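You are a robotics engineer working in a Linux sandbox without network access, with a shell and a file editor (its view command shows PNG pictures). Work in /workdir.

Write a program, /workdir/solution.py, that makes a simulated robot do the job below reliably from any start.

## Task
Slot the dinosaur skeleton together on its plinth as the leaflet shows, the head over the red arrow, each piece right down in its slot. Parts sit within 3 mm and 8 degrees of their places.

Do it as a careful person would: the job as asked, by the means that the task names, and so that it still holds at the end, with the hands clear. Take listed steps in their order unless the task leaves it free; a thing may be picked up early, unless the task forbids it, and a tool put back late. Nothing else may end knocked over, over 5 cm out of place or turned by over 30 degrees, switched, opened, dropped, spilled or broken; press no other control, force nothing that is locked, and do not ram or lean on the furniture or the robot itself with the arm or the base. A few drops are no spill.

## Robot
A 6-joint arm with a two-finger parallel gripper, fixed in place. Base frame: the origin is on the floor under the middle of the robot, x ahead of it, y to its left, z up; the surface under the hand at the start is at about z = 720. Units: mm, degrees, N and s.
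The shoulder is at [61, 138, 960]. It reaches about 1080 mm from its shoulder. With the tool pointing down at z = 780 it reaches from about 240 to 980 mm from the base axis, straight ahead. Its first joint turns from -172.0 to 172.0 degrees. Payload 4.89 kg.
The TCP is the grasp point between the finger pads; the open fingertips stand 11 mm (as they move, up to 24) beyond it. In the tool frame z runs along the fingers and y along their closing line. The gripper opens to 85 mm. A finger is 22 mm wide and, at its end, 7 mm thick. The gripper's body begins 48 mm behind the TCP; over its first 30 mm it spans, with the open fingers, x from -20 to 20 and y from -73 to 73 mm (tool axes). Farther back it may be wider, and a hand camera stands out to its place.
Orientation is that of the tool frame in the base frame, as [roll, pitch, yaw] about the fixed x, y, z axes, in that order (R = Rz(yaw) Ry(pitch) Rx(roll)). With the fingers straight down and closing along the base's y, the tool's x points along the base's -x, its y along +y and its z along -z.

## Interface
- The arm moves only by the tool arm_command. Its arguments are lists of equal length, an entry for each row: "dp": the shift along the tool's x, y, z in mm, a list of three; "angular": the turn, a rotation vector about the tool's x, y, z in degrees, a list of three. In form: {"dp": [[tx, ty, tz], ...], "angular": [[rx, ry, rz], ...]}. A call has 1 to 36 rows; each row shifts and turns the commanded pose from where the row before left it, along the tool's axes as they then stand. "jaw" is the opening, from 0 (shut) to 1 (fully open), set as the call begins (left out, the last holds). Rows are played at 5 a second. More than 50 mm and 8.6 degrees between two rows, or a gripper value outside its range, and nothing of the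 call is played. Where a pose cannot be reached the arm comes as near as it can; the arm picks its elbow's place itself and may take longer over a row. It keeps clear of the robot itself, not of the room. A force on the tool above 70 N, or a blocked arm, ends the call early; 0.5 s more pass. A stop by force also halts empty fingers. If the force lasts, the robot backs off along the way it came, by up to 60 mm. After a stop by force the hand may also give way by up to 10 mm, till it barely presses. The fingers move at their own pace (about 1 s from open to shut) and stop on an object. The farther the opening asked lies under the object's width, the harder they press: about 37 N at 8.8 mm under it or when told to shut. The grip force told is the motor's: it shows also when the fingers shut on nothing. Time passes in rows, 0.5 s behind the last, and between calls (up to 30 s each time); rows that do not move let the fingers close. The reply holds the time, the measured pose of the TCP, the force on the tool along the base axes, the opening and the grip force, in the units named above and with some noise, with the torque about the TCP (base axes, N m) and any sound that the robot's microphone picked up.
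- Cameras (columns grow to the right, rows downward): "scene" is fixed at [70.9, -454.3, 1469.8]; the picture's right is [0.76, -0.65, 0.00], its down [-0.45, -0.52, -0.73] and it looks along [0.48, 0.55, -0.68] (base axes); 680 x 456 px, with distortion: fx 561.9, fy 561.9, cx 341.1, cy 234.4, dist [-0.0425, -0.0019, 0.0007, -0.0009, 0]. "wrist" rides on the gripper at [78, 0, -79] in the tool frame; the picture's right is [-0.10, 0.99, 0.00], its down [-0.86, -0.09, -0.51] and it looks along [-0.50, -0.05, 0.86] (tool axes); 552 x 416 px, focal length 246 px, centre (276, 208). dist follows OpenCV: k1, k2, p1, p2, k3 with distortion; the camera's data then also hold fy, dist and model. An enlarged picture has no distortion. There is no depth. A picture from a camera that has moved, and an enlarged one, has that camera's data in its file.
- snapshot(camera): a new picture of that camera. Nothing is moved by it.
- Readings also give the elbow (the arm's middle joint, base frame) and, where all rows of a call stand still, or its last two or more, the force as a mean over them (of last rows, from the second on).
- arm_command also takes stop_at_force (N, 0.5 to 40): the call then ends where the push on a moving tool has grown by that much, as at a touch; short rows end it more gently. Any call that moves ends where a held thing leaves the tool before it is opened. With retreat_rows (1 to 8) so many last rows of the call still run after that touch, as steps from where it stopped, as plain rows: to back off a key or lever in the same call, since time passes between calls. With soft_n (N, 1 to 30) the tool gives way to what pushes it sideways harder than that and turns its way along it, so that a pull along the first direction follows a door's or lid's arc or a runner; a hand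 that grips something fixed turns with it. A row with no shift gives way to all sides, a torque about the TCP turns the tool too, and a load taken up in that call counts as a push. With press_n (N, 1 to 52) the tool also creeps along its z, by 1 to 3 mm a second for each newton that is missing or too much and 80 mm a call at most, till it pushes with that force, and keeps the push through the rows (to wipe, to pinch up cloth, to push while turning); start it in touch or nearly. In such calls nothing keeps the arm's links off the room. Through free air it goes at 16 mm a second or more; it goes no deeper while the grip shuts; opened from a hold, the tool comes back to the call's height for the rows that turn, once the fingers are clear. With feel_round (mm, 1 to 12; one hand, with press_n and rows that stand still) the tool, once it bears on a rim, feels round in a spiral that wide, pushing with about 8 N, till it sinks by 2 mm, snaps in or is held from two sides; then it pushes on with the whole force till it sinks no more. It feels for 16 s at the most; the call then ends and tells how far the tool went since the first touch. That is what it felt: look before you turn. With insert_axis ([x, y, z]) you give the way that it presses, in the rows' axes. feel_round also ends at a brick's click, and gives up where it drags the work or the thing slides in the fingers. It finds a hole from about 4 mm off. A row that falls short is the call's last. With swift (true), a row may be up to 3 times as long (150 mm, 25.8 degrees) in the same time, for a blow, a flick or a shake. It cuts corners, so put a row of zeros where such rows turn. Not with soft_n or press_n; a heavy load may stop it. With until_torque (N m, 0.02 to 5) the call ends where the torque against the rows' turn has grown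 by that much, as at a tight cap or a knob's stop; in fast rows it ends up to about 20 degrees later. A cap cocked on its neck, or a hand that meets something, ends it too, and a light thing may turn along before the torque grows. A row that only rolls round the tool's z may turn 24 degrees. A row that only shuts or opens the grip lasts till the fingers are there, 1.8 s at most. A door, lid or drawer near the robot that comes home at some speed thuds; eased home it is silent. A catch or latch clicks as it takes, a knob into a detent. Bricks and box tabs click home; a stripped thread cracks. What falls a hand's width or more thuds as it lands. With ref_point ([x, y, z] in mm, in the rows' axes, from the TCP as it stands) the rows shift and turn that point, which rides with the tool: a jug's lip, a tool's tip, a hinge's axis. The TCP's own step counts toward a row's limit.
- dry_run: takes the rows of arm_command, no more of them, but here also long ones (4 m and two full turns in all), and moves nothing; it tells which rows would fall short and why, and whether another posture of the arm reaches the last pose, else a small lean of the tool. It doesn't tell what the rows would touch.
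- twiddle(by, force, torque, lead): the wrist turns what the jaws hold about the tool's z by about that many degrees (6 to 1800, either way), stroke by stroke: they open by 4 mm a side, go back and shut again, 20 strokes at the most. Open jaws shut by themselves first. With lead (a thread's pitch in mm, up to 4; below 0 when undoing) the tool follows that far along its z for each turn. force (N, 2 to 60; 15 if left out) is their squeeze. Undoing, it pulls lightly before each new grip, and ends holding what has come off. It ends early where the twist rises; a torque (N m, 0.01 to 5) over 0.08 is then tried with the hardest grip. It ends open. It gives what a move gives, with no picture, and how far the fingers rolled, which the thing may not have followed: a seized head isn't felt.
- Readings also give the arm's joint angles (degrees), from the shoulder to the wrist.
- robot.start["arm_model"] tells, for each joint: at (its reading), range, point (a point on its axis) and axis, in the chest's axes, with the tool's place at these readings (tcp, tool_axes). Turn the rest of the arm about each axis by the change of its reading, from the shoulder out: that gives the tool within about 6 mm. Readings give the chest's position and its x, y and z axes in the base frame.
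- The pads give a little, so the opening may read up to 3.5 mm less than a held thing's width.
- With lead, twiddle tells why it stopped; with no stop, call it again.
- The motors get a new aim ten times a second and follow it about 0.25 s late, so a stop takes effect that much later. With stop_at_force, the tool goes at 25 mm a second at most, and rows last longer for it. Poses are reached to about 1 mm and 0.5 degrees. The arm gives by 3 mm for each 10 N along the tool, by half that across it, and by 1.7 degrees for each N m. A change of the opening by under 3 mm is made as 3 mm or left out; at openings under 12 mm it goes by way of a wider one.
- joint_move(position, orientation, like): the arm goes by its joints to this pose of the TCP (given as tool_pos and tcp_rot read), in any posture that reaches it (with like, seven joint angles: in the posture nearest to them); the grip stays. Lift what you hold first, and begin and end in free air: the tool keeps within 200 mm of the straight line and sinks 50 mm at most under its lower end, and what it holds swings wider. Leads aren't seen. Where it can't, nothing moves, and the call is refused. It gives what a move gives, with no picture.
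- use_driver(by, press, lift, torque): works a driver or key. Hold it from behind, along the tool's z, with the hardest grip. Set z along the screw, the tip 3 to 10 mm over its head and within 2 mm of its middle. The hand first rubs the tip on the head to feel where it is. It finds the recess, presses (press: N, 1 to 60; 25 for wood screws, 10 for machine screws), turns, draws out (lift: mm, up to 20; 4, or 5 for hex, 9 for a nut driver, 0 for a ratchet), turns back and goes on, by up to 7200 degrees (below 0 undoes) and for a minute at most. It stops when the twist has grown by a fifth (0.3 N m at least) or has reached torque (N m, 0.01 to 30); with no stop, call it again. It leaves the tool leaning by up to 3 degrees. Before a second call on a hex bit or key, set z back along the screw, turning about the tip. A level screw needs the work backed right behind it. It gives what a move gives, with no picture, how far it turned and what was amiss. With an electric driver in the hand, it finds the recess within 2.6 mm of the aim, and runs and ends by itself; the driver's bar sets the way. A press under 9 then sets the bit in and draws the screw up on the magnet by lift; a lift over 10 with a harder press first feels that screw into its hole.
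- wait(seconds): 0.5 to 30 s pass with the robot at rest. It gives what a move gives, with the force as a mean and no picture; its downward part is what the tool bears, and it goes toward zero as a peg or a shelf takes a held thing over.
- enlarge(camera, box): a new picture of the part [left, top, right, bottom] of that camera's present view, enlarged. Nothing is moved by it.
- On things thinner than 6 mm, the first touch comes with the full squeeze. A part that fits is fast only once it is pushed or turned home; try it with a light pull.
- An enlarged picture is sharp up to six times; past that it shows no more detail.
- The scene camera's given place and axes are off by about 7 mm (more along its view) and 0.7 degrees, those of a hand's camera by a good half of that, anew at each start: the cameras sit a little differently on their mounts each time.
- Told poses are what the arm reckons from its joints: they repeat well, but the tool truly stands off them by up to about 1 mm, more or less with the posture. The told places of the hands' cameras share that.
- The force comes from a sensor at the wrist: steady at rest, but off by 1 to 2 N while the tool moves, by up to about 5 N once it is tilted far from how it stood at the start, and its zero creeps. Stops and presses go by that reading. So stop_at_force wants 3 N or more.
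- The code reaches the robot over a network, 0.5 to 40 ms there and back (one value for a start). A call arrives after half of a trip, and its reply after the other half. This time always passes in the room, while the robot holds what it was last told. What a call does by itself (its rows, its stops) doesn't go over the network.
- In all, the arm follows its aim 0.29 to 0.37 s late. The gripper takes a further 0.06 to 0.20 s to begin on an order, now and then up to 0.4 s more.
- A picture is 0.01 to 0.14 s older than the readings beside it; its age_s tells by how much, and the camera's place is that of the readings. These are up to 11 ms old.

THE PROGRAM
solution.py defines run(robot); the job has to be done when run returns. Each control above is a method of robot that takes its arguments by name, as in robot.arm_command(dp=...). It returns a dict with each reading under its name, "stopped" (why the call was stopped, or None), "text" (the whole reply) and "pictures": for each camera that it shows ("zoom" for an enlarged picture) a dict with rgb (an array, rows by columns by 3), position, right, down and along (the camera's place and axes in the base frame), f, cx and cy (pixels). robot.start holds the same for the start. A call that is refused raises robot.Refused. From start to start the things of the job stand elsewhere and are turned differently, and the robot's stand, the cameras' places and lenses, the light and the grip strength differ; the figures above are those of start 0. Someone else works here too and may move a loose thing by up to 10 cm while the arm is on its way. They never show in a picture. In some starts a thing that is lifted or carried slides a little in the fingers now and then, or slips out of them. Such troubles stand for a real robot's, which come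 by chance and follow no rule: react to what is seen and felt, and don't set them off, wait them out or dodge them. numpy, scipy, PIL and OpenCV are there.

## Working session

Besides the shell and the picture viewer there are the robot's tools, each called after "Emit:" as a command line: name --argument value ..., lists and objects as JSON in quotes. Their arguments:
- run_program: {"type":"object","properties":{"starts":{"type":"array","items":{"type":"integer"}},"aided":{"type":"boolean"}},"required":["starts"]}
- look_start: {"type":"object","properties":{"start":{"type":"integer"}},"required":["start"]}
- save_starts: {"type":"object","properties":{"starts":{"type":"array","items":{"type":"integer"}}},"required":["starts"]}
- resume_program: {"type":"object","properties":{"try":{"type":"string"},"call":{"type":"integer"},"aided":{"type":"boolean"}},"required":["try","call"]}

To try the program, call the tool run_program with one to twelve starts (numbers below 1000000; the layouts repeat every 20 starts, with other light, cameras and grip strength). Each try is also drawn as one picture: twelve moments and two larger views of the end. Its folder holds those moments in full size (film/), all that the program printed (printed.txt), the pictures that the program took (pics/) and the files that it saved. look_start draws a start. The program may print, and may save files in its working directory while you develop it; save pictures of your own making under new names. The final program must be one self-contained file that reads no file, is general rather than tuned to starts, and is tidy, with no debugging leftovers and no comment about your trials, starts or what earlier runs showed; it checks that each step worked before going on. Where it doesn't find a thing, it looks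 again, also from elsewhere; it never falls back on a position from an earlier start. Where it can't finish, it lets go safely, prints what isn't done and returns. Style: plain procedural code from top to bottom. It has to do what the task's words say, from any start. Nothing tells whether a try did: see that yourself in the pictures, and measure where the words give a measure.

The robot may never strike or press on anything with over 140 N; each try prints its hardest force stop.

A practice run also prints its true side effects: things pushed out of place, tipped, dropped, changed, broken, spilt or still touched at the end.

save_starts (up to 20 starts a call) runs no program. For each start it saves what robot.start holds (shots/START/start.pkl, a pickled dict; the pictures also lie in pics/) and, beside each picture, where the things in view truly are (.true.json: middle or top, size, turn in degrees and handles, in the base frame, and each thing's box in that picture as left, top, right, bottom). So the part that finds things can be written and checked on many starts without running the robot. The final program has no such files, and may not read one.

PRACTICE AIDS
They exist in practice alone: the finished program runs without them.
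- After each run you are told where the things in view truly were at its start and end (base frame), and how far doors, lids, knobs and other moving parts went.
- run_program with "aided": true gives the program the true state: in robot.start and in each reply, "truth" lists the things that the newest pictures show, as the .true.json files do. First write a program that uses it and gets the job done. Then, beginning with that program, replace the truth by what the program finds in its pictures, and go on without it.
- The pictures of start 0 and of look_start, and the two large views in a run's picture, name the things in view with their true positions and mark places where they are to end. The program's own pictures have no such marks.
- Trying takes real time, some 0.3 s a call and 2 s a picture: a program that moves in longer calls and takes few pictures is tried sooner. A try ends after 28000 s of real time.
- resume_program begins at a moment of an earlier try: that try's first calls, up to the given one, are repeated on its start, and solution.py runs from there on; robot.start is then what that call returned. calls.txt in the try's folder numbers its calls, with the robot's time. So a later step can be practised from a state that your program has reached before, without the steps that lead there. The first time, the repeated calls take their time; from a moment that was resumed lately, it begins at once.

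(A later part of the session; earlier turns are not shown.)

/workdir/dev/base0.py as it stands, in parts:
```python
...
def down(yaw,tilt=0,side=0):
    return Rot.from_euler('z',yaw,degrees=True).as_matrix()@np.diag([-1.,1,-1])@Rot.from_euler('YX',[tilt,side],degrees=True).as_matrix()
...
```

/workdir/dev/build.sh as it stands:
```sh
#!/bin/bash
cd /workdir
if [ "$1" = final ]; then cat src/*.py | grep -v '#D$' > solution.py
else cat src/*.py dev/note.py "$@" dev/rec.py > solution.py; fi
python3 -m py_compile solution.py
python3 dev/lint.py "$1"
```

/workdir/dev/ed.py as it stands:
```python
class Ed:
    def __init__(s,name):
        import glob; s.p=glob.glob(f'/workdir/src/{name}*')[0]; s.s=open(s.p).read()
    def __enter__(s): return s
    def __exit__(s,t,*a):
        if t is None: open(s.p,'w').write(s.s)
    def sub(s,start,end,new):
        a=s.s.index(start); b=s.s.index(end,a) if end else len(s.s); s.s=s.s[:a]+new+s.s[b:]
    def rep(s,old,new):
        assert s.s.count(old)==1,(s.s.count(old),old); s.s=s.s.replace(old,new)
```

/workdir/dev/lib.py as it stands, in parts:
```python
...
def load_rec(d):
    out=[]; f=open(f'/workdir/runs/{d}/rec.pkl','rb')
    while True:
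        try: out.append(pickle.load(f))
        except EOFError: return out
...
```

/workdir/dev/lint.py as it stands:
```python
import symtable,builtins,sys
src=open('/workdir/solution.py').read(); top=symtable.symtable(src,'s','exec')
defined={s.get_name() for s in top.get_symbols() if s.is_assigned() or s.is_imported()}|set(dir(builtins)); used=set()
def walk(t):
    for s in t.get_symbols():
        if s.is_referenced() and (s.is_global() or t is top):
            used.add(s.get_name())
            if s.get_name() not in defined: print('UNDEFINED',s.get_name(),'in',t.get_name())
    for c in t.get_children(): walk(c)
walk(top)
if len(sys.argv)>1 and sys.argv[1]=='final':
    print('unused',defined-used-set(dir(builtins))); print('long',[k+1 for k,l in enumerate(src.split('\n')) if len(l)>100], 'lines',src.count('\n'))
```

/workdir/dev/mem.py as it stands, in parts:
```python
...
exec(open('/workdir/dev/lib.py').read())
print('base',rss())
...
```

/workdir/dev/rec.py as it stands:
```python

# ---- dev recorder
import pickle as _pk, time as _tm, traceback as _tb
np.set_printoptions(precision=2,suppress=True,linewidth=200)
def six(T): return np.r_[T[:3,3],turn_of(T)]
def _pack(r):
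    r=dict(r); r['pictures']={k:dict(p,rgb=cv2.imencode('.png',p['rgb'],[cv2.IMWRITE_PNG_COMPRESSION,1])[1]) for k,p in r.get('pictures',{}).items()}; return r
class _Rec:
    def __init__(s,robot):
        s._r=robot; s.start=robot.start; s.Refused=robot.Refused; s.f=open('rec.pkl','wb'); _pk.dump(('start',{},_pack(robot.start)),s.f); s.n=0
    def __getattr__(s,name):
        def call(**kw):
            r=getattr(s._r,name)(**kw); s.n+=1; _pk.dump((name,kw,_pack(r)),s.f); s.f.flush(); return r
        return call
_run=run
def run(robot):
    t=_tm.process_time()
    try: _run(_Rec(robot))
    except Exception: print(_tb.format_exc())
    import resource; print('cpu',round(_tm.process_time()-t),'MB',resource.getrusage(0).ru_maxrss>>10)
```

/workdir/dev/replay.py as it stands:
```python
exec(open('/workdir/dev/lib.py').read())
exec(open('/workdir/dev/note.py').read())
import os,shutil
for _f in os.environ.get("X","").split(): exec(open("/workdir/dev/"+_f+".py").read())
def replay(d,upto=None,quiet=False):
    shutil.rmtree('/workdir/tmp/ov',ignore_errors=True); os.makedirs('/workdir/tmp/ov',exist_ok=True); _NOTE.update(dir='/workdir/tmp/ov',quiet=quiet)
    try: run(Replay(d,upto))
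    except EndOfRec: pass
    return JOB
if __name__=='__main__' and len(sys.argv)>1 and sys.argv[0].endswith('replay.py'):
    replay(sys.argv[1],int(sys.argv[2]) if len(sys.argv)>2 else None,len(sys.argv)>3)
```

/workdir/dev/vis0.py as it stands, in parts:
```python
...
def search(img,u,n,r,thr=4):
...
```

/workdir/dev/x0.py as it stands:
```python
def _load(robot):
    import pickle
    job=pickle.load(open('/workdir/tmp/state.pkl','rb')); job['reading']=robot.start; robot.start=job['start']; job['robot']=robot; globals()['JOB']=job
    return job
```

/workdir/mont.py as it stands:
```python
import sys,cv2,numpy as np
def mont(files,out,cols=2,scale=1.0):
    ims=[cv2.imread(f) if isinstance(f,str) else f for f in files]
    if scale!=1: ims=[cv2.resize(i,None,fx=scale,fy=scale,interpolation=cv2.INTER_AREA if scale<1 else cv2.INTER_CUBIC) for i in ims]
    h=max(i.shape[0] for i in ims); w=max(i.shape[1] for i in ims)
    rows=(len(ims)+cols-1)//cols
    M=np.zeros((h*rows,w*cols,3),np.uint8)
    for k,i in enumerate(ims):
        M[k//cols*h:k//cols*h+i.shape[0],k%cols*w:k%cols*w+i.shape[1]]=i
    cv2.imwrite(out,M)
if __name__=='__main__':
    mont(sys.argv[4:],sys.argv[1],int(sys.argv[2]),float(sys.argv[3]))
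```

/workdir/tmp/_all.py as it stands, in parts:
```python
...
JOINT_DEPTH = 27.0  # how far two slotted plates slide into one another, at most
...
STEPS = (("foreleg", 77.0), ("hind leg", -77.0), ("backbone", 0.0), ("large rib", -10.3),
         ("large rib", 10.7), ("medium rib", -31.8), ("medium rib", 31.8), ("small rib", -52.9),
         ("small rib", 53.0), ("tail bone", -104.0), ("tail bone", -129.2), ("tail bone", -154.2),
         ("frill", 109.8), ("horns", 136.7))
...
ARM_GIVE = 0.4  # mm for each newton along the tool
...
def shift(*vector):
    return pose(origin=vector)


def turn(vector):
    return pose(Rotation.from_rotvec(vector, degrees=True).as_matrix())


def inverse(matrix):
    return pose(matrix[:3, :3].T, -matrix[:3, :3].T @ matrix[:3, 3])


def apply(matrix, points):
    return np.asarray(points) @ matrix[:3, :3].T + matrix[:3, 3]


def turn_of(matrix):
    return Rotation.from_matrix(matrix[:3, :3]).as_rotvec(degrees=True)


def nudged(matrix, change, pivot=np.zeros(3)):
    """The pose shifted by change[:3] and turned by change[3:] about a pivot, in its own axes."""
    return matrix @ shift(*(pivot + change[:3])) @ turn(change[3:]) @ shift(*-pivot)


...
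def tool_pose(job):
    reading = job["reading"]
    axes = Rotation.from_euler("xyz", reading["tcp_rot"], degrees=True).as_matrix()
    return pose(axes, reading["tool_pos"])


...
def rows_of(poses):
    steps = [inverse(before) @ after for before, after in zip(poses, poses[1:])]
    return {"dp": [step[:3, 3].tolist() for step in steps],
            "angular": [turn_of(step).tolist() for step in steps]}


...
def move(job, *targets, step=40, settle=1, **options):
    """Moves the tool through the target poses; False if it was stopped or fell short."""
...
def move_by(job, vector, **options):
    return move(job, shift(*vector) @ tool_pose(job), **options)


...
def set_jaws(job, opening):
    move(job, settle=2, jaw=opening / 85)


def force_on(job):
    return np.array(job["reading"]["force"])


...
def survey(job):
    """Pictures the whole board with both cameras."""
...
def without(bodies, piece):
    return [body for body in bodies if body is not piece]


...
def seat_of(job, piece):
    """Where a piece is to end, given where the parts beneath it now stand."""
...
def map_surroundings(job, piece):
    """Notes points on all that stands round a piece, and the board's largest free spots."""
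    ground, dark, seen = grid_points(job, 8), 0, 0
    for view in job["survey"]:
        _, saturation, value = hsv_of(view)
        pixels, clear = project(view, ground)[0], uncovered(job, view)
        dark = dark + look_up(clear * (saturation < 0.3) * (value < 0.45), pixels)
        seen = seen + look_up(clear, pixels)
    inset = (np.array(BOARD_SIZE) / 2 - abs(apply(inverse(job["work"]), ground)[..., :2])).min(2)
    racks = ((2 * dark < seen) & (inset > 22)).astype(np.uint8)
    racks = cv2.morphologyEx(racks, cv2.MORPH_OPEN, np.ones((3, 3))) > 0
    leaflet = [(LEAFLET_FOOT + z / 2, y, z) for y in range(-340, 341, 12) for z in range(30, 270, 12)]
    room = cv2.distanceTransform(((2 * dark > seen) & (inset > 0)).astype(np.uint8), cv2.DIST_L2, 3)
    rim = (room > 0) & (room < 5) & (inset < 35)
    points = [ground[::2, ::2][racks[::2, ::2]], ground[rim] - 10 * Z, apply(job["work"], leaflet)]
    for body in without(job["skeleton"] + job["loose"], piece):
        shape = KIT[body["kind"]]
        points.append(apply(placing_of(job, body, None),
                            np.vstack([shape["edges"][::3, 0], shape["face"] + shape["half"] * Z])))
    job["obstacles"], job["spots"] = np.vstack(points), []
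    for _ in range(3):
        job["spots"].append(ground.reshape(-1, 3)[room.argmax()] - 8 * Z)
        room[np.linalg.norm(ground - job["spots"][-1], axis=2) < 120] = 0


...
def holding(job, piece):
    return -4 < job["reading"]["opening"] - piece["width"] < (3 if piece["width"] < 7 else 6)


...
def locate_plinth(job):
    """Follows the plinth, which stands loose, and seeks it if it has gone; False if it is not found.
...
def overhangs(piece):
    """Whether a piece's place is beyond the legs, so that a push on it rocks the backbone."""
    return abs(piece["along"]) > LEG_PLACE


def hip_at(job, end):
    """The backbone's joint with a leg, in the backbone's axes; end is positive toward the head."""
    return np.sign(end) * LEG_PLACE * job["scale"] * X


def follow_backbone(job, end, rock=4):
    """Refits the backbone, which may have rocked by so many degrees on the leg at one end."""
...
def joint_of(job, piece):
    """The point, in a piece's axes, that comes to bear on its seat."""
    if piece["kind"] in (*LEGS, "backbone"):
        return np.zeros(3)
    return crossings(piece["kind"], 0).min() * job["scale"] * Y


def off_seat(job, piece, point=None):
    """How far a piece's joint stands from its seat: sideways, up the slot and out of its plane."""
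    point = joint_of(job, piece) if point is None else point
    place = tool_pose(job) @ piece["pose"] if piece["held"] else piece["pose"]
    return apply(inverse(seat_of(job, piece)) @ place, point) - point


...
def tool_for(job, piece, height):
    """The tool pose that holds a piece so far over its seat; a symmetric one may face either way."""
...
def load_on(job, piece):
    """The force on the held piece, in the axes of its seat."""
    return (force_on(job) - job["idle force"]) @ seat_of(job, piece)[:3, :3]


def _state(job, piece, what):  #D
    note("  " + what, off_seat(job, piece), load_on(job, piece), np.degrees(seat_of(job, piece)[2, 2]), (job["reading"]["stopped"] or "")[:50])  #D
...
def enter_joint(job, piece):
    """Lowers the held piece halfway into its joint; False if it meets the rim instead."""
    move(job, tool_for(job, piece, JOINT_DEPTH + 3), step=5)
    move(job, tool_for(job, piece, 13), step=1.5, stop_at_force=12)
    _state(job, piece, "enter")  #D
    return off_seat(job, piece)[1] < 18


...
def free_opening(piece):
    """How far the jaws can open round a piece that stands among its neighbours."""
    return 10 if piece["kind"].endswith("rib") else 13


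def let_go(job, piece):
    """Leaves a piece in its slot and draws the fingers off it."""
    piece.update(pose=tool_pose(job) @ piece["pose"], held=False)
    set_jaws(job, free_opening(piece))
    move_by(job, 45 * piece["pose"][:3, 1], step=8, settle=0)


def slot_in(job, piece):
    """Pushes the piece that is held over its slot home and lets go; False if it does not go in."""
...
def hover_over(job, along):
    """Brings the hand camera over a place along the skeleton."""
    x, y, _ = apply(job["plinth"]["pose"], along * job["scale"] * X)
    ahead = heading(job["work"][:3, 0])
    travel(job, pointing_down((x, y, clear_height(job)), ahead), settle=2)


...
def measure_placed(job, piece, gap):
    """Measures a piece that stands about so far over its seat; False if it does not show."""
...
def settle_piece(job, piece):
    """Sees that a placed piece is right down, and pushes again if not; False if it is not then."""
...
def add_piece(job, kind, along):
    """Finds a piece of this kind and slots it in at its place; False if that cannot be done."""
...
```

View /workdir/tmp/m.png

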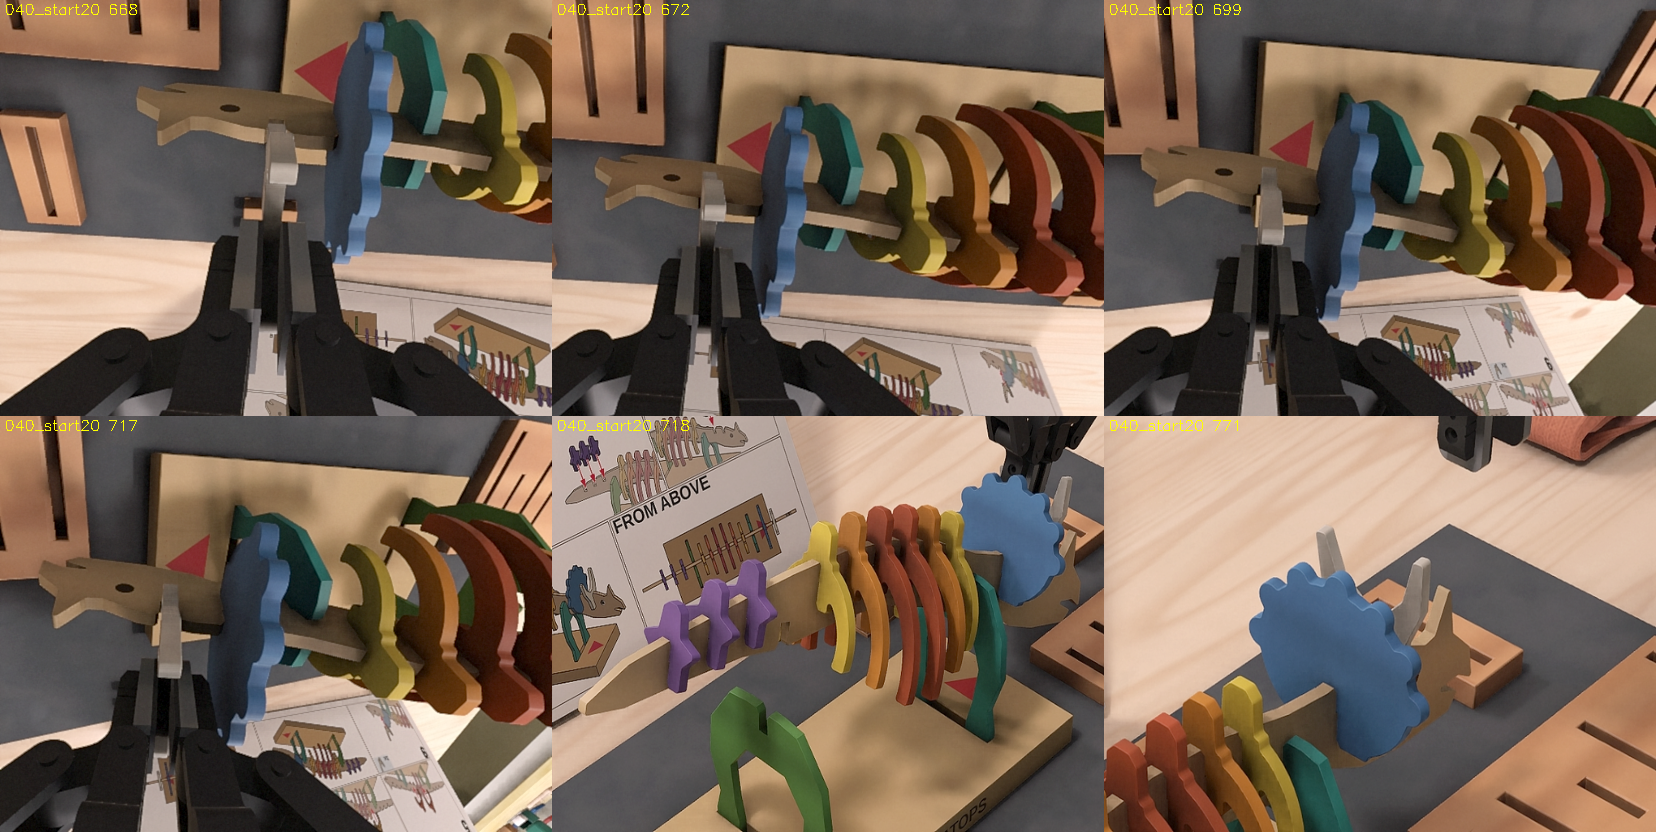

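```bash
cd /workdir && cat > dev/pf.py <<'E'
# push profiles: gap:force(:rock)
import sys,re
for d in sys.argv[2:]:
    line=''
    for l in open(f'/workdir/runs/{d}/notes.txt'):
        if ' inspect ' in l or 'DONE' in l:
            if re.search(sys.argv[1],line[:12]) and ':' in line: print(d[-2:],line)
            line=' '.join(l.split()[2:4])[:8]
        m=re.search(r'  push \[(.*?)\] \[(.*?)\] (\S+)',l)
        if m:
            r=abs(float(m[3])); line+=' %.0f:%.0f'%(float(m[1].split()[1]),float(m[2].split()[1]))+('/%.0f'%r if r>1.5 else '')
E
python3 dev/pf.py . 040_start20; python3 dev/pf.py 'back|tail|horn' 040_start25; python3 - <<'E'
exec(open('/workdir/dev/lib.py').read())
import collections,re
c=collections.Counter()
for name,kw,r in load_rec('040_start25'):
    for k in r:
        if 'sound' in k or 'heard' in k: c[k,str(r[k])[:80]]+=1
    for l in r['text'].split('\n'):
        if re.search('sound|click|thud',l): c[re.sub(r'[\d.]+','#',l)[:100]]+=1
print(c)
E
```

```text
20 foreleg  10:4 8:6 6:7 3:7 1:7 0:8 0:10
20 hind leg 8:4 6:5 4:6 1:6 0:6 -0:8 -0:12
20 backbone 14:4 12:5 11:7 8:8 6:8 6:14 6:18 4:19 1:19 -0:20 -2:19
20 large ri 14:2 11:3 10:5 6:2 4:3 2:3 0:4 0:7
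20 large ri 15:5 13:4 10:4 9:10 5:5 2:5 1:5 0:7
20 medium r 15:3 12:3 12:8 7:3 4:3 1:3 0:5 0:7
20 medium r 15:4 14:8 12:10 8:5 5:5 3:5 0:6 0:7
20 small ri 15:4 13:7 12:10 7:4 5:6 3:5 1:7 1:10
20 small ri 15:5 13:5 11:7 10:11 5:5 2:5 1:5 1:7
20 tail bon 14:4 12:4 10:6 8:4 5:4 4:4 1:4 -0:6 -0:8
20 tail bon 15:3/2 14:3/3 11:3/3 10:3/4 10:4/6 10:6/7 9:6/10 10:6/11 10:9/13 2:4/10 0:4/10 -0:5/11
20 tail bon 18:4/3 17:3/3 15:3/4 14:3/5 13:3/5 11:4/5 10:4/6 10:3/8 9:3/9 9:4/11 9:4/13 9:5/14 9:7/15 3:4/13 -0:4/12 -1:5/13
20 frill 0. 15:5 14:5 11:5 10:7 9:9 5:5/2 3:5/2 0:6 1:7/2
20 horns 0. 19:5/3 19:6/4 18:7/5 16:7/7 15:7/7 15:7/9 14:7/11 13:8/12 12:9/13 12:11/14 11:12/15 11:14/16 11:15/18 10:17/19 8:16/19 6:17/19
20 horns 0. 14:2 14:5 14:4/3 14:5/4 14:6/6 13:7/8 12:5/10 12:6/11 11:7/13 11:9/14 10:10/15 10:11/16 9:13/17 9:15/18 8:16/19 7:17/20 7:19/21 13:-2 12:-0 10:1 11:5 11:6 10:5/3 10:6/4 9:8/5 9:8/7 9:8/9 8:8/11 8:8/13 7:11/13 6:12/14 6:13/15 6:14/16 2:10/16 1:14/16 -0:12/17 -1:14/17
20 horns 0. 7:-1/4 5:-0/4 4:1/4 2:2/4 3:4/5 2:7/5 1:9/6 1:9/6
25 backbone 13:2 12:6 11:10 5:3 3:2 1:4 1:6
25 tail bon 14:3 12:3 10:3 8:3 5:3 3:3 1:3 -0:3 -0:6
25 tail bon 16:5 14:4 13:5/2 11:4/2 10:5/3 10:8/4 10:8/7 10:4/10 9:5/12 9:9/13 3:4/11 1:4/11 -0:5/11 -0:7/11
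25 tail bon 18:5/2 16:5/3 16:5/4 15:4/4 14:5/6 14:5/7 14:3/10 13:2/11 13:4/12 12:5/13 11:4/13 9:4/14 9:6/15 9:7/15 3:5/14 -0:5/13 -0:5/14
25 horns 0. 18:6/2 18:6/4 18:7/5 16:7/5 15:8/7 14:6/10 14:5/11 14:8/13 13:8/14 10:8/14 9:9/14 8:10/15 8:12/16 3:8/15 1:8/15 -1:8/15
Counter()
```

```bash
cd /workdir && cat dev/state.py; cat dev/note.py | head -30; grep -n -E "joint (tail|horn|frill|small)|enter " runs/040_start20/notes.txt | cut -c1-60 | sed -n 8,24p
```

```text
exec(open('/workdir/dev/replay.py').read())
job=replay(sys.argv[1],int(sys.argv[2]),True)
st={k:job[k] for k in job if k not in('robot','survey','reading')}
for b in job['bodies']: b.pop('views',None)
st['piece']=job['bodies'][-1]; st['start']=job['robot'].start
st['survey']={'pieces':job['survey']['pieces']}
for kind in {k for k,_ in STEPS[len(job['skeleton']):]}:
    if kind not in st['survey']['pieces']: st['survey']['pieces'][kind]=loose_pieces(dict(job,bodies=job['skeleton']),kind)
pickle.dump(st,open('/workdir/tmp/state.pkl','wb'))

# ---- dev notes
import os as _os
_NOTE={'n':0,'dir':None,'quiet':False}
draw=globals().get("draw")
def _fmt(v):
    if isinstance(v,(float,np.floating)): return f'{v:.2f}'
    if isinstance(v,(list,tuple,np.ndarray)): return '['+' '.join(_fmt(x) for x in v)+']'
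    return str(v)
def note(*a,bodies=None,views=None,job=None,truth=None):
    n=getattr(globals().get('JOB',{}).get('robot'),'n',0)
    if a[0] is not None:
        line=f'{n} '+' '.join(_fmt(v) for v in a)
        if _NOTE['dir']:
            if not _NOTE['quiet']: print(line)
        else: open('notes.txt','a').write(line+'\n')
    if views and _NOTE['dir']:
        for k,v in enumerate(views): cv2.imwrite(f"{_NOTE['dir']}/{n:03d}_{a[0] or 'joint'}_{k}.png",draw(job,v,bodies))
148:257   enter [0.56 14.63 -0.11] [-0.57 2.69 0.37] 0.07 
170:288   enter [0.98 14.67 -0.24] [-0.80 4.49 -1.34] 0.08 
190:317 joint small rib [0.74 0.94] [-0.71 -0.13 0.61 -0.37 
192:319   enter [0.12 14.99 -0.28] [0.19 4.31 -0.17] 0.13 
212:348 joint small rib [0.63 0.94] [-0.52 0.49 0.68 -0.51 0
214:350   enter [-0.50 14.99 0.44] [-1.46 5.26 0.23] 0.12 
234:379 joint tail bone [0.68 0.92] [-0.36 0.67 -0.07 0.14 -
236:381   enter [0.08 14.31 -0.33] [0.62 4.32 -0.76] -0.04 
272:434 joint tail bone [0.66 0.92] [-0.30 0.25 0.30 -0.09 -
274:436   enter [-0.19 13.70 0.13] [-0.07 3.40 -0.70] 0.02 
322:512 joint tail bone [0.68 0.93] [0.09 -0.13 0.05 0.14 -0
324:514   enter [0.25 13.37 -0.49] [-0.62 3.60 -1.16] -0.30 
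388:614 joint frill [0.76 0.83] [0.33 0.96 0.39 -0.04 -0.13 
390:616   enter [0.40 15.07 0.05] [-0.72 4.70 0.26] 0.06 
424:669 joint horns [0.73 0.92] [0.73 -0.26 0.24 -0.06 0.05 
426:671   enter [-0.15 15.00 1.16] [1.69 5.00 1.60] 0.06 
495:792 joint horns [0.83 0.89] [-1.15 0.46 0.14 0.07 0.02 -
```

```bash
cd /workdir && cat > dev/state.py <<'E'
# state.py RUN upto : dumps the job after each measure_joint to tmp/state/RUN_call.pkl
exec(open('/workdir/dev/replay.py').read())
os.makedirs('/workdir/tmp/state',exist_ok=True)
def note(*a,**k): pass
_mj=measure_joint
def measure_joint(job,piece,doubt):
    r=_mj(job,piece,doubt)
    st={k:job[k] for k in job if k not in('robot','survey','reading','obstacles')}
    v=piece.pop('views'); st['piece']=piece
    st['pictures']={k:dict(p,rgb=p['rgb'].shape) for k,p in job['robot'].start['pictures'].items()}
    pickle.dump(st,open(f'/workdir/tmp/state/{sys.argv[1]}_{job["robot"].n}.pkl','wb')); piece['views']=v
    return r
replay(sys.argv[1],int(sys.argv[2]),True)
E
cat > dev/resume.sh <<'E'
#!/bin/bash
# resume.sh STATE harness.py
cd /workdir
python3 - "$1" > tmp/st.py <<'P'
import sys,base64,zlib
print("_STATE=%r"%base64.b64encode(zlib.compress(open(f'/workdir/tmp/state/{sys.argv[1]}.pkl','rb').read())))
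print('''def _load(robot):
    import pickle,base64,zlib
    job=pickle.loads(zlib.decompress(base64.b64decode(_STATE))); job.update(robot=robot,reading=dict(robot.start))
    robot.start=dict(robot.start,pictures={k:dict(p,rgb=np.zeros(p['rgb'],np.uint8)) for k,p in job['pictures'].items()})
    globals()['JOB']=job; return job''')
P
dev/build.sh tmp/st.py "$2"
E
chmod +x dev/resume.sh; (python3 dev/state.py 040_start20 670 &  python3 dev/state.py 040_start25 730; wait); ls -la tmp/state | awk '{print $5,$9}' | paste - - - -
```

```text
 	4096 .	4096 ..	5978 040_start20_100.pkl
6059 040_start20_131.pkl	6137 040_start20_193.pkl	6218 040_start20_224.pkl	6296 040_start20_255.pkl
6374 040_start20_286.pkl	6455 040_start20_317.pkl	6533 040_start20_348.pkl	6611 040_start20_379.pkl
6689 040_start20_434.pkl	6767 040_start20_512.pkl	5896 040_start20_56.pkl	6845 040_start20_614.pkl
5896 040_start20_63.pkl	6922 040_start20_669.pkl	5978 040_start20_93.pkl	6061 040_start25_116.pkl
6139 040_start25_160.pkl	6220 040_start25_191.pkl	6298 040_start25_222.pkl	6376 040_start25_254.pkl
6457 040_start25_286.pkl	6535 040_start25_317.pkl	6613 040_start25_350.pkl	6691 040_start25_389.pkl
6769 040_start25_485.pkl	5898 040_start25_56.pkl	6847 040_start25_590.pkl	6924 040_start25_643.pkl
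5980 040_start25_85.pkl			
```

```bash
cd /workdir && cat > dev/x5.py <<'E'
def run(robot):
    job=_load(robot); piece=job['piece']
    def st(): return '%.1f:%.1f'%(off_seat(job,piece)[1],load_on(job,piece)[1])
    move(job,tool_for(job,piece,27),step=3,settle=3); job['idle force']=force_on(job)
    out=[]
    for k in range(32):
        move(job,shift(0,0,-1)@tool_pose(job),settle=3); out.append(st())
        if off_seat(job,piece)[1]<4: break
    print('down',*out); out=[]
    for k in range(20):
        move(job,shift(0,0,1.5)@tool_pose(job),settle=3); out.append(st())
        if off_seat(job,piece)[1]>24: break
    print('up',*out)
    for name,amp in (('still',[0]*6),('lean',[0,0,0,2.5,0,0]),('yaw',[0,0,0,0,3,0]),('roll',[0,0,0,0,0,3]),('x',[.8,0,0,0,0,0]),('z',[0,0,.8,0,0,0])):
        move(job,tool_for(job,piece,26),step=2,settle=2); move(job,tool_for(job,piece,22),step=2,settle=2); out=[]
        for k in range(3):
            P=tool_pose(job)@piece['pose']
            poses=[nudged(P,np.array(amp)*w,joint_of(job,piece)-10*Y)@inverse(piece['pose']) for w in np.sin(np.arange(19)*np.pi/3)]
            job['reading']=robot.arm_command(**rows_of(poses),press_n=2.5); out.append(st())
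        print(name,*out)
E
dev/resume.sh 040_start20_379 dev/x5.py
```

```text
(no output)
```

Emit:
resume_program --try "040_start20" --call 379 --aided true

```text
start 20: the program ran to its end; ended at 790 s after 72 calls; force stops 0; side effects: dino tail1 is still touched; picture: runs/041_start20/film.png
truly, at the start (base frame, mm): hind leg piece middle [541.0, -304.0, 786.0], turned 93.0 degrees; foreleg piece middle [534.0, -171.0, 786.0], turned 93.0 degrees; backbone middle [684.0, 86.0, 762.0], turned 102.0 degrees; small rib middle [503.0, 333.0, 766.0], turned 93.0 degrees; medium rib middle [538.0, -238.0, 772.0], turned 93.0 degrees; large rib middle [509.0, 234.0, 778.0], turned 93.0 degrees; large rib middle [505.0, 300.0, 778.0], turned 93.0 degrees; medium rib middle [499.0, 400.0, 772.0], turned 93.0 degrees; small rib middle [532.0, -138.0, 766.0], turned 93.0 degrees; tail bone middle [508.0, 267.0, 752.0], turned 93.0 degrees; tail bone middle [502.0, 367.0, 752.0], turned 93.0 degrees; tail bone middle [540.0, -271.0, 752.0], turned 93.0 degrees; neck frill middle [675.0, -237.0, 767.0], turned 93.0 degrees; horn piece middle [534.0, -205.0, 759.0], turned 93.0 degrees
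truly, at the end (base frame, mm): hind leg piece middle [565.0, 133.0, 789.0], turned 94.0 degrees; foreleg piece middle [574.0, -24.0, 789.0], turned 94.0 degrees; backbone middle [570.0, 57.0, 837.0], turned -87.0 degrees; small rib middle [574.0, -2.0, 843.0], turned 93.0 degrees; medium rib middle [572.0, 20.0, 842.0], turned 94.0 degrees; large rib middle [569.0, 63.0, 842.0], turned 92.0 degrees; large rib middle [571.0, 42.0, 840.0], turned 93.0 degrees; medium rib middle [568.0, 84.0, 847.0], turned 93.0 degrees; small rib middle [567.0, 106.0, 850.0], turned 93.0 degrees; tail bone middle [564.0, 157.0, 853.0], turned 94.0 degrees; tail bone middle [502.0, 367.0, 752.0], turned 93.0 degrees; tail bone middle [540.0, -271.0, 752.0], turned 93.0 degrees; neck frill middle [675.0, -238.0, 767.0], turned 93.0 degrees; horn piece middle [534.0, -205.0, 759.0], turned 93.0 degrees; dinosaur plinth middle [569.0, 56.0, 739.0], turned -86.0 degrees; black work board middle [565.0, 50.0, 733.0], turned -87.0 degrees
down 25.9:0.1 24.9:-0.1 23.9:-0.0 22.9:0.0 22.0:0.2 21.2:0.1 20.2:0.5 19.4:0.2 19.1:2.3 17.8:3.0 16.9:3.0 16.1:3.5 14.9:3.4 13.8:3.3 12.8:3.2 11.9:3.3 11.1:3.7 10.1:3.5 10.0:4.9 8.7:3.2 7.7:3.1 5.9:3.4 5.6:3.2 4.9:3.4 3.4:3.5
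up 3.5:0.6 4.2:-0.6 6.2:-0.6 8.2:-1.2 9.1:-2.0 10.9:-1.4 12.3:-1.3 13.9:-1.3 15.3:-1.2 16.5:-1.3 18.2:-1.7 19.8:-1.1 21.1:-2.8 22.4:-2.3 23.8:-2.8 25.3:-2.7
still 18.4:0.9 15.3:1.0 11.9:1.0
lean 15.6:-0.3 9.3:1.0 5.8:0.7
yaw 12.8:1.6 10.9:1.6 8.8:1.8
roll 9.6:0.7 5.3:1.2 1.1:2.2
x 15.6:0.7 13.9:1.8 10.9:1.9
z 18.4:0.9 14.6:1.0 11.7:2.3
cpu 0 MB 87
```

```bash
cd /workdir && cat > dev/x5.py <<'E'
def run(robot):
    job=_load(robot); piece=job['piece']
    def st(): return '%.1f:%.1f'%(off_seat(job,piece)[1],load_on(job,piece)[1])
    move(job,tool_for(job,piece,27),step=3,settle=3); job['idle force']=force_on(job)
    move(job,tool_for(job,piece,17.5),step=1.5,settle=3); print(st())
    for name,amp in (('still',[0]*6),('z',[0,0,.6,0,0,0]),('x',[.6,0,0,0,0,0]),('yaw',[0,0,0,0,2.5,0]),('still',[0]*6),('roll',[0,0,0,0,0,2.5]),('still',[0]*6),('lean',[0,0,0,2.5,0,0]))*2:
        out=[]
        for k in range(2):
            P=tool_pose(job)@piece['pose']
            poses=[nudged(P,np.array(amp)*w,joint_of(job,piece)-10*Y)@inverse(piece['pose']) for w in np.sin(np.arange(13)*np.pi/3)]
            job['reading']=robot.arm_command(**rows_of(poses+poses[-1:]*3),press_n=2); out.append(st())
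        print(name,*out,load_on(job,piece))
E
dev/resume.sh 040_start20_379 dev/x5.py
```

```text
(no output)
```

Emit:
resume_program --try "040_start20" --call 379

```text
start 20: the program ran to its end; ended at 747 s after 34 calls; force stops 0; side effects: dino tail1 is still touched; picture: runs/042_start20/film.png
truly, at the start (base frame, mm): hind leg piece middle [541.0, -304.0, 786.0], turned 93.0 degrees; foreleg piece middle [534.0, -171.0, 786.0], turned 93.0 degrees; backbone middle [684.0, 86.0, 762.0], turned 102.0 degrees; small rib middle [503.0, 333.0, 766.0], turned 93.0 degrees; medium rib middle [538.0, -238.0, 772.0], turned 93.0 degrees; large rib middle [509.0, 234.0, 778.0], turned 93.0 degrees; large rib middle [505.0, 300.0, 778.0], turned 93.0 degrees; medium rib middle [499.0, 400.0, 772.0], turned 93.0 degrees; small rib middle [532.0, -138.0, 766.0], turned 93.0 degrees; tail bone middle [508.0, 267.0, 752.0], turned 93.0 degrees; tail bone middle [502.0, 367.0, 752.0], turned 93.0 degrees; tail bone middle [540.0, -271.0, 752.0], turned 93.0 degrees; neck frill middle [675.0, -237.0, 767.0], turned 93.0 degrees; horn piece middle [534.0, -205.0, 759.0], turned 93.0 degrees
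truly, at the end (base frame, mm): hind leg piece middle [565.0, 129.0, 789.0], turned 94.0 degrees; foreleg piece middle [575.0, -28.0, 789.0], turned 93.0 degrees; backbone middle [570.0, 55.0, 833.0], turned -87.0 degrees; small rib middle [573.0, -4.0, 841.0], turned 93.0 degrees; medium rib middle [572.0, 17.0, 840.0], turned 94.0 degrees; large rib middle [569.0, 61.0, 837.0], turned 92.0 degrees; large rib middle [571.0, 39.0, 836.0], turned 93.0 degrees; medium rib middle [568.0, 82.0, 840.0], turned 93.0 degrees; small rib middle [567.0, 104.0, 842.0], turned 93.0 degrees; tail bone middle [564.0, 156.0, 852.0], turned 93.0 degrees; tail bone middle [502.0, 367.0, 752.0], turned 93.0 degrees; tail bone middle [540.0, -271.0, 752.0], turned 93.0 degrees; neck frill middle [675.0, -237.0, 767.0], turned 93.0 degrees; horn piece middle [534.0, -205.0, 759.0], turned 93.0 degrees; dinosaur plinth middle [570.0, 51.0, 739.0], turned -87.0 degrees; black work board middle [565.0, 50.0, 733.0], turned -87.0 degrees
18.2:2.6
still 18.2:0.1 18.0:2.8 [-0.64  2.78 -0.74]
z 18.0:2.6 17.9:2.9 [-0.77  2.88 -0.34]
x 17.9:0.2 17.7:2.7 [-0.65  2.68 -0.54]
yaw 17.8:2.5 17.7:-0.0 [-0.49 -0.02 -0.13]
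still 17.6:2.4 17.6:2.2 [-0.95  2.17 -0.26]
roll 16.0:2.3 14.7:2.6 [-0.78  2.58  0.05]
still 14.7:2.6 14.7:2.7 [-0.57  2.68 -0.23]
lean 14.5:0.2 14.2:2.8 [-0.55  2.78 -0.63]
still 14.2:2.7 14.2:2.6 [-0.77  2.58 -0.15]
z 14.1:2.2 14.1:2.6 [-0.88  2.57  0.05]
x 14.2:0.2 14.1:2.6 [-0.48  2.59  0.07]
yaw 14.0:0.2 13.8:2.2 [-0.58  2.18  0.17]
still 13.8:2.5 13.8:0.1 [-0.1   0.1  -0.01]
roll 12.6:2.6 11.3:2.6 [-0.05  2.6  -0.5 ]
still 11.3:2.6 11.3:0.0 [0.19 0.01 0.11]
lean 10.9:-0.0 10.1:2.4 [-0.45  2.39 -0.33]
cpu 0 MB 87
```

```bash
cd /workdir && cat > dev/x5.py <<'E'
def wiggle(job, piece, depth):
    gap, tool = off_seat(job, piece)[1], tool_pose(job)
    seat = seat_of(job, piece)
    pivot = apply(seat, joint_of(job, piece) + 3 * Y)
    start, amplitude = tool_for(job, piece, gap), 6 if gap > 12 else 4
    poses = [tool]
    for k in range(1, 25):
        roll = amplitude * np.sin(k * np.pi / 3) / 0.866 * seat[:3, 2]
        poses.append(shift(*pivot) @ turn(roll) @ shift(*-pivot - depth * k / 24 * seat[:3, 1]) @ start)
    job["reading"] = job["robot"].arm_command(**rows_of(poses + poses[-1:] * 3))
def run(robot):
    job=_load(robot); piece=job['piece']
    def st(): 
        follow_backbone(job,piece['along']); bb=job['skeleton'][3]
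        print(off_seat(job,piece),load_on(job,piece),'far hip',off_seat(job,bb,hip_at(job,-piece['along'])))
    move(job,tool_for(job,piece,27),step=3,settle=3); job['idle force']=force_on(job)
    move(job,tool_for(job,piece,20),step=1.5,settle=3); st()
    for k in range(10):
        gap=off_seat(job,piece)[1]
        if gap<-0.5: break
        wiggle(job,piece,np.clip(gap+0.7,1,4 if gap>14 else 2.5)); st()
    let_go(job,piece); locate_plinth(job); hover_over(job,0); follow_backbone(job,piece['along']); measure_placed(job,piece,0); st()
E
dev/resume.sh 040_start20_669 dev/x5.py
```

```text
(no output)
```

Emit:
resume_program --try "040_start20" --call 669

```text
start 20: the program ran to its end; ended at 1034 s after 46 calls; force stops 0; side effects: none; picture: runs/043_start20/film.png
truly, at the start (base frame, mm): hind leg piece middle [541.0, -304.0, 786.0], turned 93.0 degrees; foreleg piece middle [534.0, -171.0, 786.0], turned 93.0 degrees; backbone middle [684.0, 86.0, 762.0], turned 102.0 degrees; small rib middle [503.0, 333.0, 766.0], turned 93.0 degrees; medium rib middle [538.0, -238.0, 772.0], turned 93.0 degrees; large rib middle [509.0, 234.0, 778.0], turned 93.0 degrees; large rib middle [505.0, 300.0, 778.0], turned 93.0 degrees; medium rib middle [499.0, 400.0, 772.0], turned 93.0 degrees; small rib middle [532.0, -138.0, 766.0], turned 93.0 degrees; tail bone middle [508.0, 267.0, 752.0], turned 93.0 degrees; tail bone middle [502.0, 367.0, 752.0], turned 93.0 degrees; tail bone middle [540.0, -271.0, 752.0], turned 93.0 degrees; neck frill middle [675.0, -237.0, 767.0], turned 93.0 degrees; horn piece middle [534.0, -205.0, 759.0], turned 93.0 degrees
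truly, at the end (base frame, mm): hind leg piece middle [565.0, 129.0, 789.0], turned 93.0 degrees; foreleg piece middle [573.0, -30.0, 789.0], turned 93.0 degrees; backbone middle [571.0, 49.0, 847.0], turned -89.0 degrees; small rib middle [573.0, -10.0, 846.0], turned 91.0 degrees; medium rib middle [572.0, 11.0, 848.0], turned 92.0 degrees; large rib middle [572.0, 54.0, 852.0], turned 89.0 degrees; large rib middle [572.0, 33.0, 848.0], turned 91.0 degrees; medium rib middle [572.0, 75.0, 859.0], turned 90.0 degrees; small rib middle [572.0, 96.0, 865.0], turned 91.0 degrees; tail bone middle [571.0, 147.0, 873.0], turned 90.0 degrees; tail bone middle [569.0, 200.0, 867.0], turned 90.0 degrees; tail bone middle [570.0, 173.0, 870.0], turned 90.0 degrees; neck frill middle [574.0, -70.0, 852.0], turned 91.0 degrees; horn piece middle [575.0, -96.0, 843.0], turned 91.0 degrees; dinosaur plinth middle [569.0, 51.0, 739.0], turned -87.0 degrees; black work board middle [564.0, 50.0, 733.0], turned -87.0 degrees
[ 0.1  19.73 -0.4 ] [ 0.17 -0.1   0.51] far hip [-0.77 -0.49 -0.6 ]
[-0.07 17.45 -1.35] [1.63 0.74 1.18] far hip [-0.12  1.69 -0.96]
[ 0.45 14.55 -1.17] [ 0.49  2.2  -0.23] far hip [ 1.04  3.32 -1.36]
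[ 0.46 11.74 -0.91] [ 1.86  2.43 -0.54] far hip [ 1.59  6.64 -2.64]
[ 0.37 10.35 -0.75] [1.43 2.18 1.1 ] far hip [ 2.39 11.28 -2.75]
[ 0.31 10.06 -1.2 ] [1.93 2.46 0.14] far hip [ 3.6  15.32 -2.08]
[ 0.08  9.46 -0.92] [1.43 4.44 1.64] far hip [ 5.09 18.63 -2.34]
[ 0.53  7.93 -0.85] [1.28 4.2  1.3 ] far hip [ 5.71 21.21 -2.08]
[ 0.29  5.97 -0.6 ] [2.04 2.42 1.11] far hip [ 6.57 24.44 -2.95]
[ 0.36  3.75 -0.29] [0.74 2.26 1.19] far hip [ 6.71 24.86 -2.77]
[ 0.28  1.89 -0.08] [0.79 1.62 0.25] far hip [ 7.34 26.4  -5.45]
[-0.43  3.16 -0.03] [-0.26 -0.55 -0.12] far hip [ 8.21 26.68 -5.59]
cpu 5 MB 135
```

```bash
cd /workdir && cat > dev/x5.py <<'E'
PIV=7; A1,A2=7,4.5
def wiggle(job, piece, lead, aside):
    gap, tool = off_seat(job, piece)[1], tool_pose(job)
    bb=job['skeleton'][3]; home=seat_of(job,bb); rock=turn_of(inverse(home)@bb['pose'])[2]
    level=nudged(bb['pose'],np.array([0,0,0,0,0,-rock]),hip_at(job,piece['along']))@inverse(bb['pose'])
    seat = seat_of(job, piece)
    pivot = apply(seat, joint_of(job, piece) + PIV * Y)
    amplitude = A1 if gap > 11 else A2
    sunk=(apply(level,pivot)-pivot)[2]
    end=shift(*aside*seat[:3,0])@tool_for(job, piece, gap-lead+sunk)
    poses = [tool]; n=24
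    step=inverse(tool)@end
    for k in range(1, n+1):
        roll = amplitude * np.sin(k * np.pi / 3) / 0.866 * seat[:3, 2]*min(1,(n+1-k)/9)
        s=min(k/(n-8),1)
        poses.append(shift(*pivot) @ turn(roll) @ shift(*-pivot) @ tool@shift(*s*step[:3,3])@turn(s*turn_of(step)))
    job["reading"] = job["robot"].arm_command(**rows_of(poses + poses[-1:] * 3))
def run(robot):
    job=_load(robot); piece=job['piece']
    def st(): 
        follow_backbone(job,piece['along']); bb=job['skeleton'][3]
        print(off_seat(job,piece),load_on(job,piece),'far hip',off_seat(job,bb,hip_at(job,-piece['along'])))
    move(job,tool_for(job,piece,27),step=3,settle=3); job['idle force']=force_on(job)
    move(job,tool_for(job,piece,20),step=1.5,settle=3); st(); aside=0
    for k in range(16):
        gap=off_seat(job,piece)[1]
        if gap<-0.5: break
        wiggle(job,piece,2.5,aside); st(); aside+=np.clip(0.2*load_on(job,piece)[0],-.4,.4)
    let_go(job,piece); locate_plinth(job); hover_over(job,0); follow_backbone(job,piece['along']); measure_placed(job,piece,0); st()
E
dev/resume.sh 040_start20_669 dev/x5.py
```

```text
(no output)
```

Emit:
resume_program --try "040_start20" --call 669

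```text
start 20: the program ran to its end; ended at 1072 s after 64 calls; force stops 0; side effects: none; picture: runs/044_start20/film.png
truly, at the start (base frame, mm): hind leg piece middle [541.0, -304.0, 786.0], turned 93.0 degrees; foreleg piece middle [534.0, -171.0, 786.0], turned 93.0 degrees; backbone middle [684.0, 86.0, 762.0], turned 102.0 degrees; small rib middle [503.0, 333.0, 766.0], turned 93.0 degrees; medium rib middle [538.0, -238.0, 772.0], turned 93.0 degrees; large rib middle [509.0, 234.0, 778.0], turned 93.0 degrees; large rib middle [505.0, 300.0, 778.0], turned 93.0 degrees; medium rib middle [499.0, 400.0, 772.0], turned 93.0 degrees; small rib middle [532.0, -138.0, 766.0], turned 93.0 degrees; tail bone middle [508.0, 267.0, 752.0], turned 93.0 degrees; tail bone middle [502.0, 367.0, 752.0], turned 93.0 degrees; tail bone middle [540.0, -271.0, 752.0], turned 93.0 degrees; neck frill middle [675.0, -237.0, 767.0], turned 93.0 degrees; horn piece middle [534.0, -205.0, 759.0], turned 93.0 degrees
truly, at the end (base frame, mm): hind leg piece middle [565.0, 126.0, 790.0], turned 93.0 degrees; foreleg piece middle [574.0, -31.0, 789.0], turned 93.0 degrees; backbone middle [570.0, 50.0, 836.0], turned -87.0 degrees; small rib middle [573.0, -9.0, 842.0], turned 93.0 degrees; medium rib middle [572.0, 13.0, 842.0], turned 94.0 degrees; large rib middle [570.0, 56.0, 840.0], turned 92.0 degrees; large rib middle [571.0, 35.0, 839.0], turned 93.0 degrees; medium rib middle [569.0, 77.0, 845.0], turned 93.0 degrees; small rib middle [568.0, 99.0, 848.0], turned 93.0 degrees; tail bone middle [565.0, 151.0, 849.0], turned 93.0 degrees; tail bone middle [561.0, 202.0, 835.0], turned 93.0 degrees; tail bone middle [563.0, 176.0,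 843.0], turned 93.0 degrees; neck frill middle [577.0, -67.0, 857.0], turned 93.0 degrees; horn piece middle [580.0, -95.0, 857.0], turned 93.0 degrees; dinosaur plinth middle [570.0, 50.0, 739.0], turned -87.0 degrees; black work board middle [565.0, 50.0, 733.0], turned -87.0 degrees
[-0.74 19.64 -0.67] [ 0.57 -0.2   0.53] far hip [-0.75 -0.52 -0.62]
[ 0.29 17.63 -1.18] [0.42 1.   1.53] far hip [-0.3  -0.61 -0.77]
[ 0.99 14.38 -0.43] [1.15 0.91 0.96] far hip [ 0.87 -1.49 -1.65]
[ 0.69 12.97 -1.35] [-0.18 -0.01 -0.51] far hip [ 1.51  2.06 -1.78]
[ 0.86 11.68 -0.78] [ 1.1   0.91 -0.07] far hip [ 2.33  2.33 -2.04]
[ 0.04 10.87 -0.77] [ 1.18  1.32 -0.18] far hip [ 3.66  2.87 -2.12]
[ 0.38 10.01 -0.31] [ 0.17  0.06 -1.5 ] far hip [ 4.78  4.91 -1.47]
[ 0.53  9.39 -0.52] [-0.53  0.58  0.06] far hip [ 4.78  3.93 -1.  ]
[ 0.45  9.02 -0.5 ] [-0.3   0.19 -0.12] far hip [ 5.21  4.01 -1.31]
[-0.01  9.21 -0.79] [-0.9   0.05 -0.05] far hip [ 5.06  5.16 -1.29]
[ 0.41  8.63 -0.14] [-1.09  0.71 -0.89] far hip [ 5.88  5.16 -1.01]
[-0.09  8.93 -0.27] [-0.8   0.24 -0.36] far hip [ 5.89  6.59 -1.1 ]
[ 0.17  8.89 -0.16] [-0.6   0.26 -0.34] far hip [ 5.76  5.37 -1.07]
[-0.03  8.95 -0.29] [ 0.99  0.38 -2.16] far hip [ 6.03  4.42 -1.37]
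[ 0.02  8.8  -0.36] [-0.47 -0.04 -0.53] far hip [ 6.2   6.71 -1.25]
[0.37 8.49 0.37] [-0.16 -0.23 -0.4 ] far hip [ 6.17  6.62 -1.08]
[-0.1   8.85  0.32] [ 0.48  0.55 -2.2 ] far hip [ 6.09  5.43 -0.99]
[-0.04  8.75  0.23] [-0.08 -0.21 -0.2 ] far hip [ 5.11  5.81 -0.78]
cpu 8 MB 136
```

```bash
cd /workdir && python3 - <<'E'
import sys; sys.path.insert(0,'dev')
from ed import Ed
with Ed('80') as e:
    e.sub('def enter_joint(','def free_opening(','''def enter_joint(job, piece):
    """Lowers the held piece into the mouth of its joint; False if it meets the rim instead."""
    depth = 17 if overhangs(piece) else 13
    move(job, tool_for(job, piece, JOINT_DEPTH + 3), step=5)
    move(job, tool_for(job, piece, depth), step=1.5, stop_at_force=12)
    _state(job, piece, "enter")  #D
    return off_seat(job, piece)[1] < depth + 5


def push_home(job, piece):
    """Pushes the held piece down its tight slot in short strokes, giving way to side loads."""
    last_gap = last_push = np.inf
    for _ in range(40):
        gap, load = off_seat(job, piece)[1], load_on(job, piece)
        _state(job, piece, "push")  #D
        bears = gap < 1.3 and last_gap - gap < 0.4 and load[1] > last_push + 1
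        if bears or gap < -1.2 or load[1] > 25 or not holding(job, piece):
            break
        stroke = np.clip(0.2 * load, -0.8, 0.8) * (1, 0, 1) - np.clip(gap, 1.2, 2.5) * Y
        move_by(job, seat_of(job, piece)[:3, :3] @ stroke)
        last_gap, last_push = gap, load[1]
    ease_off(job, piece)


def ease_off(job, piece):
    """Takes most of the push off a seated piece."""
    move_by(job, ARM_GIVE * max(load_on(job, piece)[1] - 4, 0) * Z)


def wiggle_to(job, piece, target, amplitude):
    """Moves the tool to a target close by, rolling the held piece to and fro in its slot."""
    tool, seat = tool_pose(job), seat_of(job, piece)
    step, pivot = inverse(tool) @ target, seat @ shift(*joint_of(job, piece) + 4 * Y)
    rolls = amplitude * np.array([1, 1, 0, -1, -1, 0] * 3 + [0.6, 0.6, 0, -0.3, -0.3, 0])
    move(job, *(pivot @ turn(roll * Z) @ inverse(pivot)
                @ nudged(tool, min(row / 18, 1) * np.r_[step[:3, 3], turn_of(step)])
                for row, roll in enumerate(rolls, 1)), settle=2)


def wiggle_home(job, piece):
    """Works the held piece down a slot beyond the legs, where a plain push would tip the backbone.

    Rolled to and fro, the slot's sides slip in turn under a light push. What rocking is left, the
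    hand leans with, or the piece would jam; in the end it leads the backbone back down.
    """
    backbone, hip = job["skeleton"][3], hip_at(job, piece["along"])
    rest, last_gap = backbone["pose"], np.inf

    def tool_at(gap, share):
        rock = share * turn_of(inverse(rest) @ backbone["pose"])[2]
        rocked = nudged(rest, np.array([0, 0, 0, 0, 0, rock]), hip)
        return rocked @ inverse(backbone["pose"]) @ tool_for(job, piece, gap)

    for _ in range(20):
        follow_backbone(job, piece["along"])
        _state(job, piece, "push")  #D
        gap, push = off_seat(job, piece)[1], load_on(job, piece)[1]
        if gap < -0.3 or gap < 1.3 and last_gap - gap < 0.4 or push > 10 or not holding(job, piece):
            break
        share, lead, amplitude = (0, 4, 7) if gap > 12 and last_gap - gap > 0.7 else (1, 2.2, 5)
        wiggle_to(job, piece, tool_at(max(gap - lead, -1), share), amplitude)
        last_gap = gap
    wiggle_to(job, piece, tool_at(gap, 0.5), 2)
    _state(job, piece, "ease")  #D


def drive_home(job, piece):
    """Takes the held piece from the mouth of its slot to its seat, and lets go."""
    if overhangs(piece):
        wiggle_home(job, piece)
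    else:
        push_home(job, piece)
    piece.update(pose=tool_pose(job) @ piece["pose"], held=False)
    set_jaws(job, free_opening(piece))
    move_by(job, 45 * piece["pose"][:3, 1], step=8, settle=0)


''')
    e.sub('def let_go(','def slot_in(','')
    e.rep('''            push_home(job, piece)
            ease_off(job, piece)
            let_go(job, piece)
''','''            drive_home(job, piece)
''')
    e.rep('''        push_home(job, piece)
        ease_off(job, piece)
        let_go(job, piece)
''','''        drive_home(job, piece)
''')
with Ed('20') as e: e.sub('ROCKING_TORQUE','COLOURS','')
E
cat > dev/x5.py <<'E'
def run(robot):
    job=_load(robot); piece=job['piece']; piece['views']=[]
    if not slot_in(job,piece): return print('failed')
    job["loose"] = without(job["loose"], piece); job["skeleton"].append(piece)
    if not settle_piece(job,piece): return print('failed 2')
    note('DONE')
    if len(job['skeleton'])<15: survey(job)
    for kind, along in STEPS[len(job['skeleton'])-1:]:
        if not add_piece(job, kind, along): return print("Not done:", kind)
    move_by(job, 80 * Z)
E
python3 - <<'E'
s=open('/workdir/dev/pf.py').read()
s=s.replace("    line=''\n","    line='resumed'\n").replace("%.0f:%.0f'%","%.1f:%.0f'%")
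s+='''        m=re.search(r'BACK \\[(.*?)\\] \\[(.*?)\\]',l)
        if m: line+=' B'+'|'.join(','.join('%.0f'%float(v) for v in g.split()) for g in m.groups())
        m=re.search(r'CHECK .*?\\[(.*?)\\]',l)
        if m: line+=' C'+m[1].split()[1]
'''
open('/workdir/dev/pf.py','w').write(s)
E
dev/resume.sh 040_start20_379 dev/x5.py
```

```text
(no output)
```

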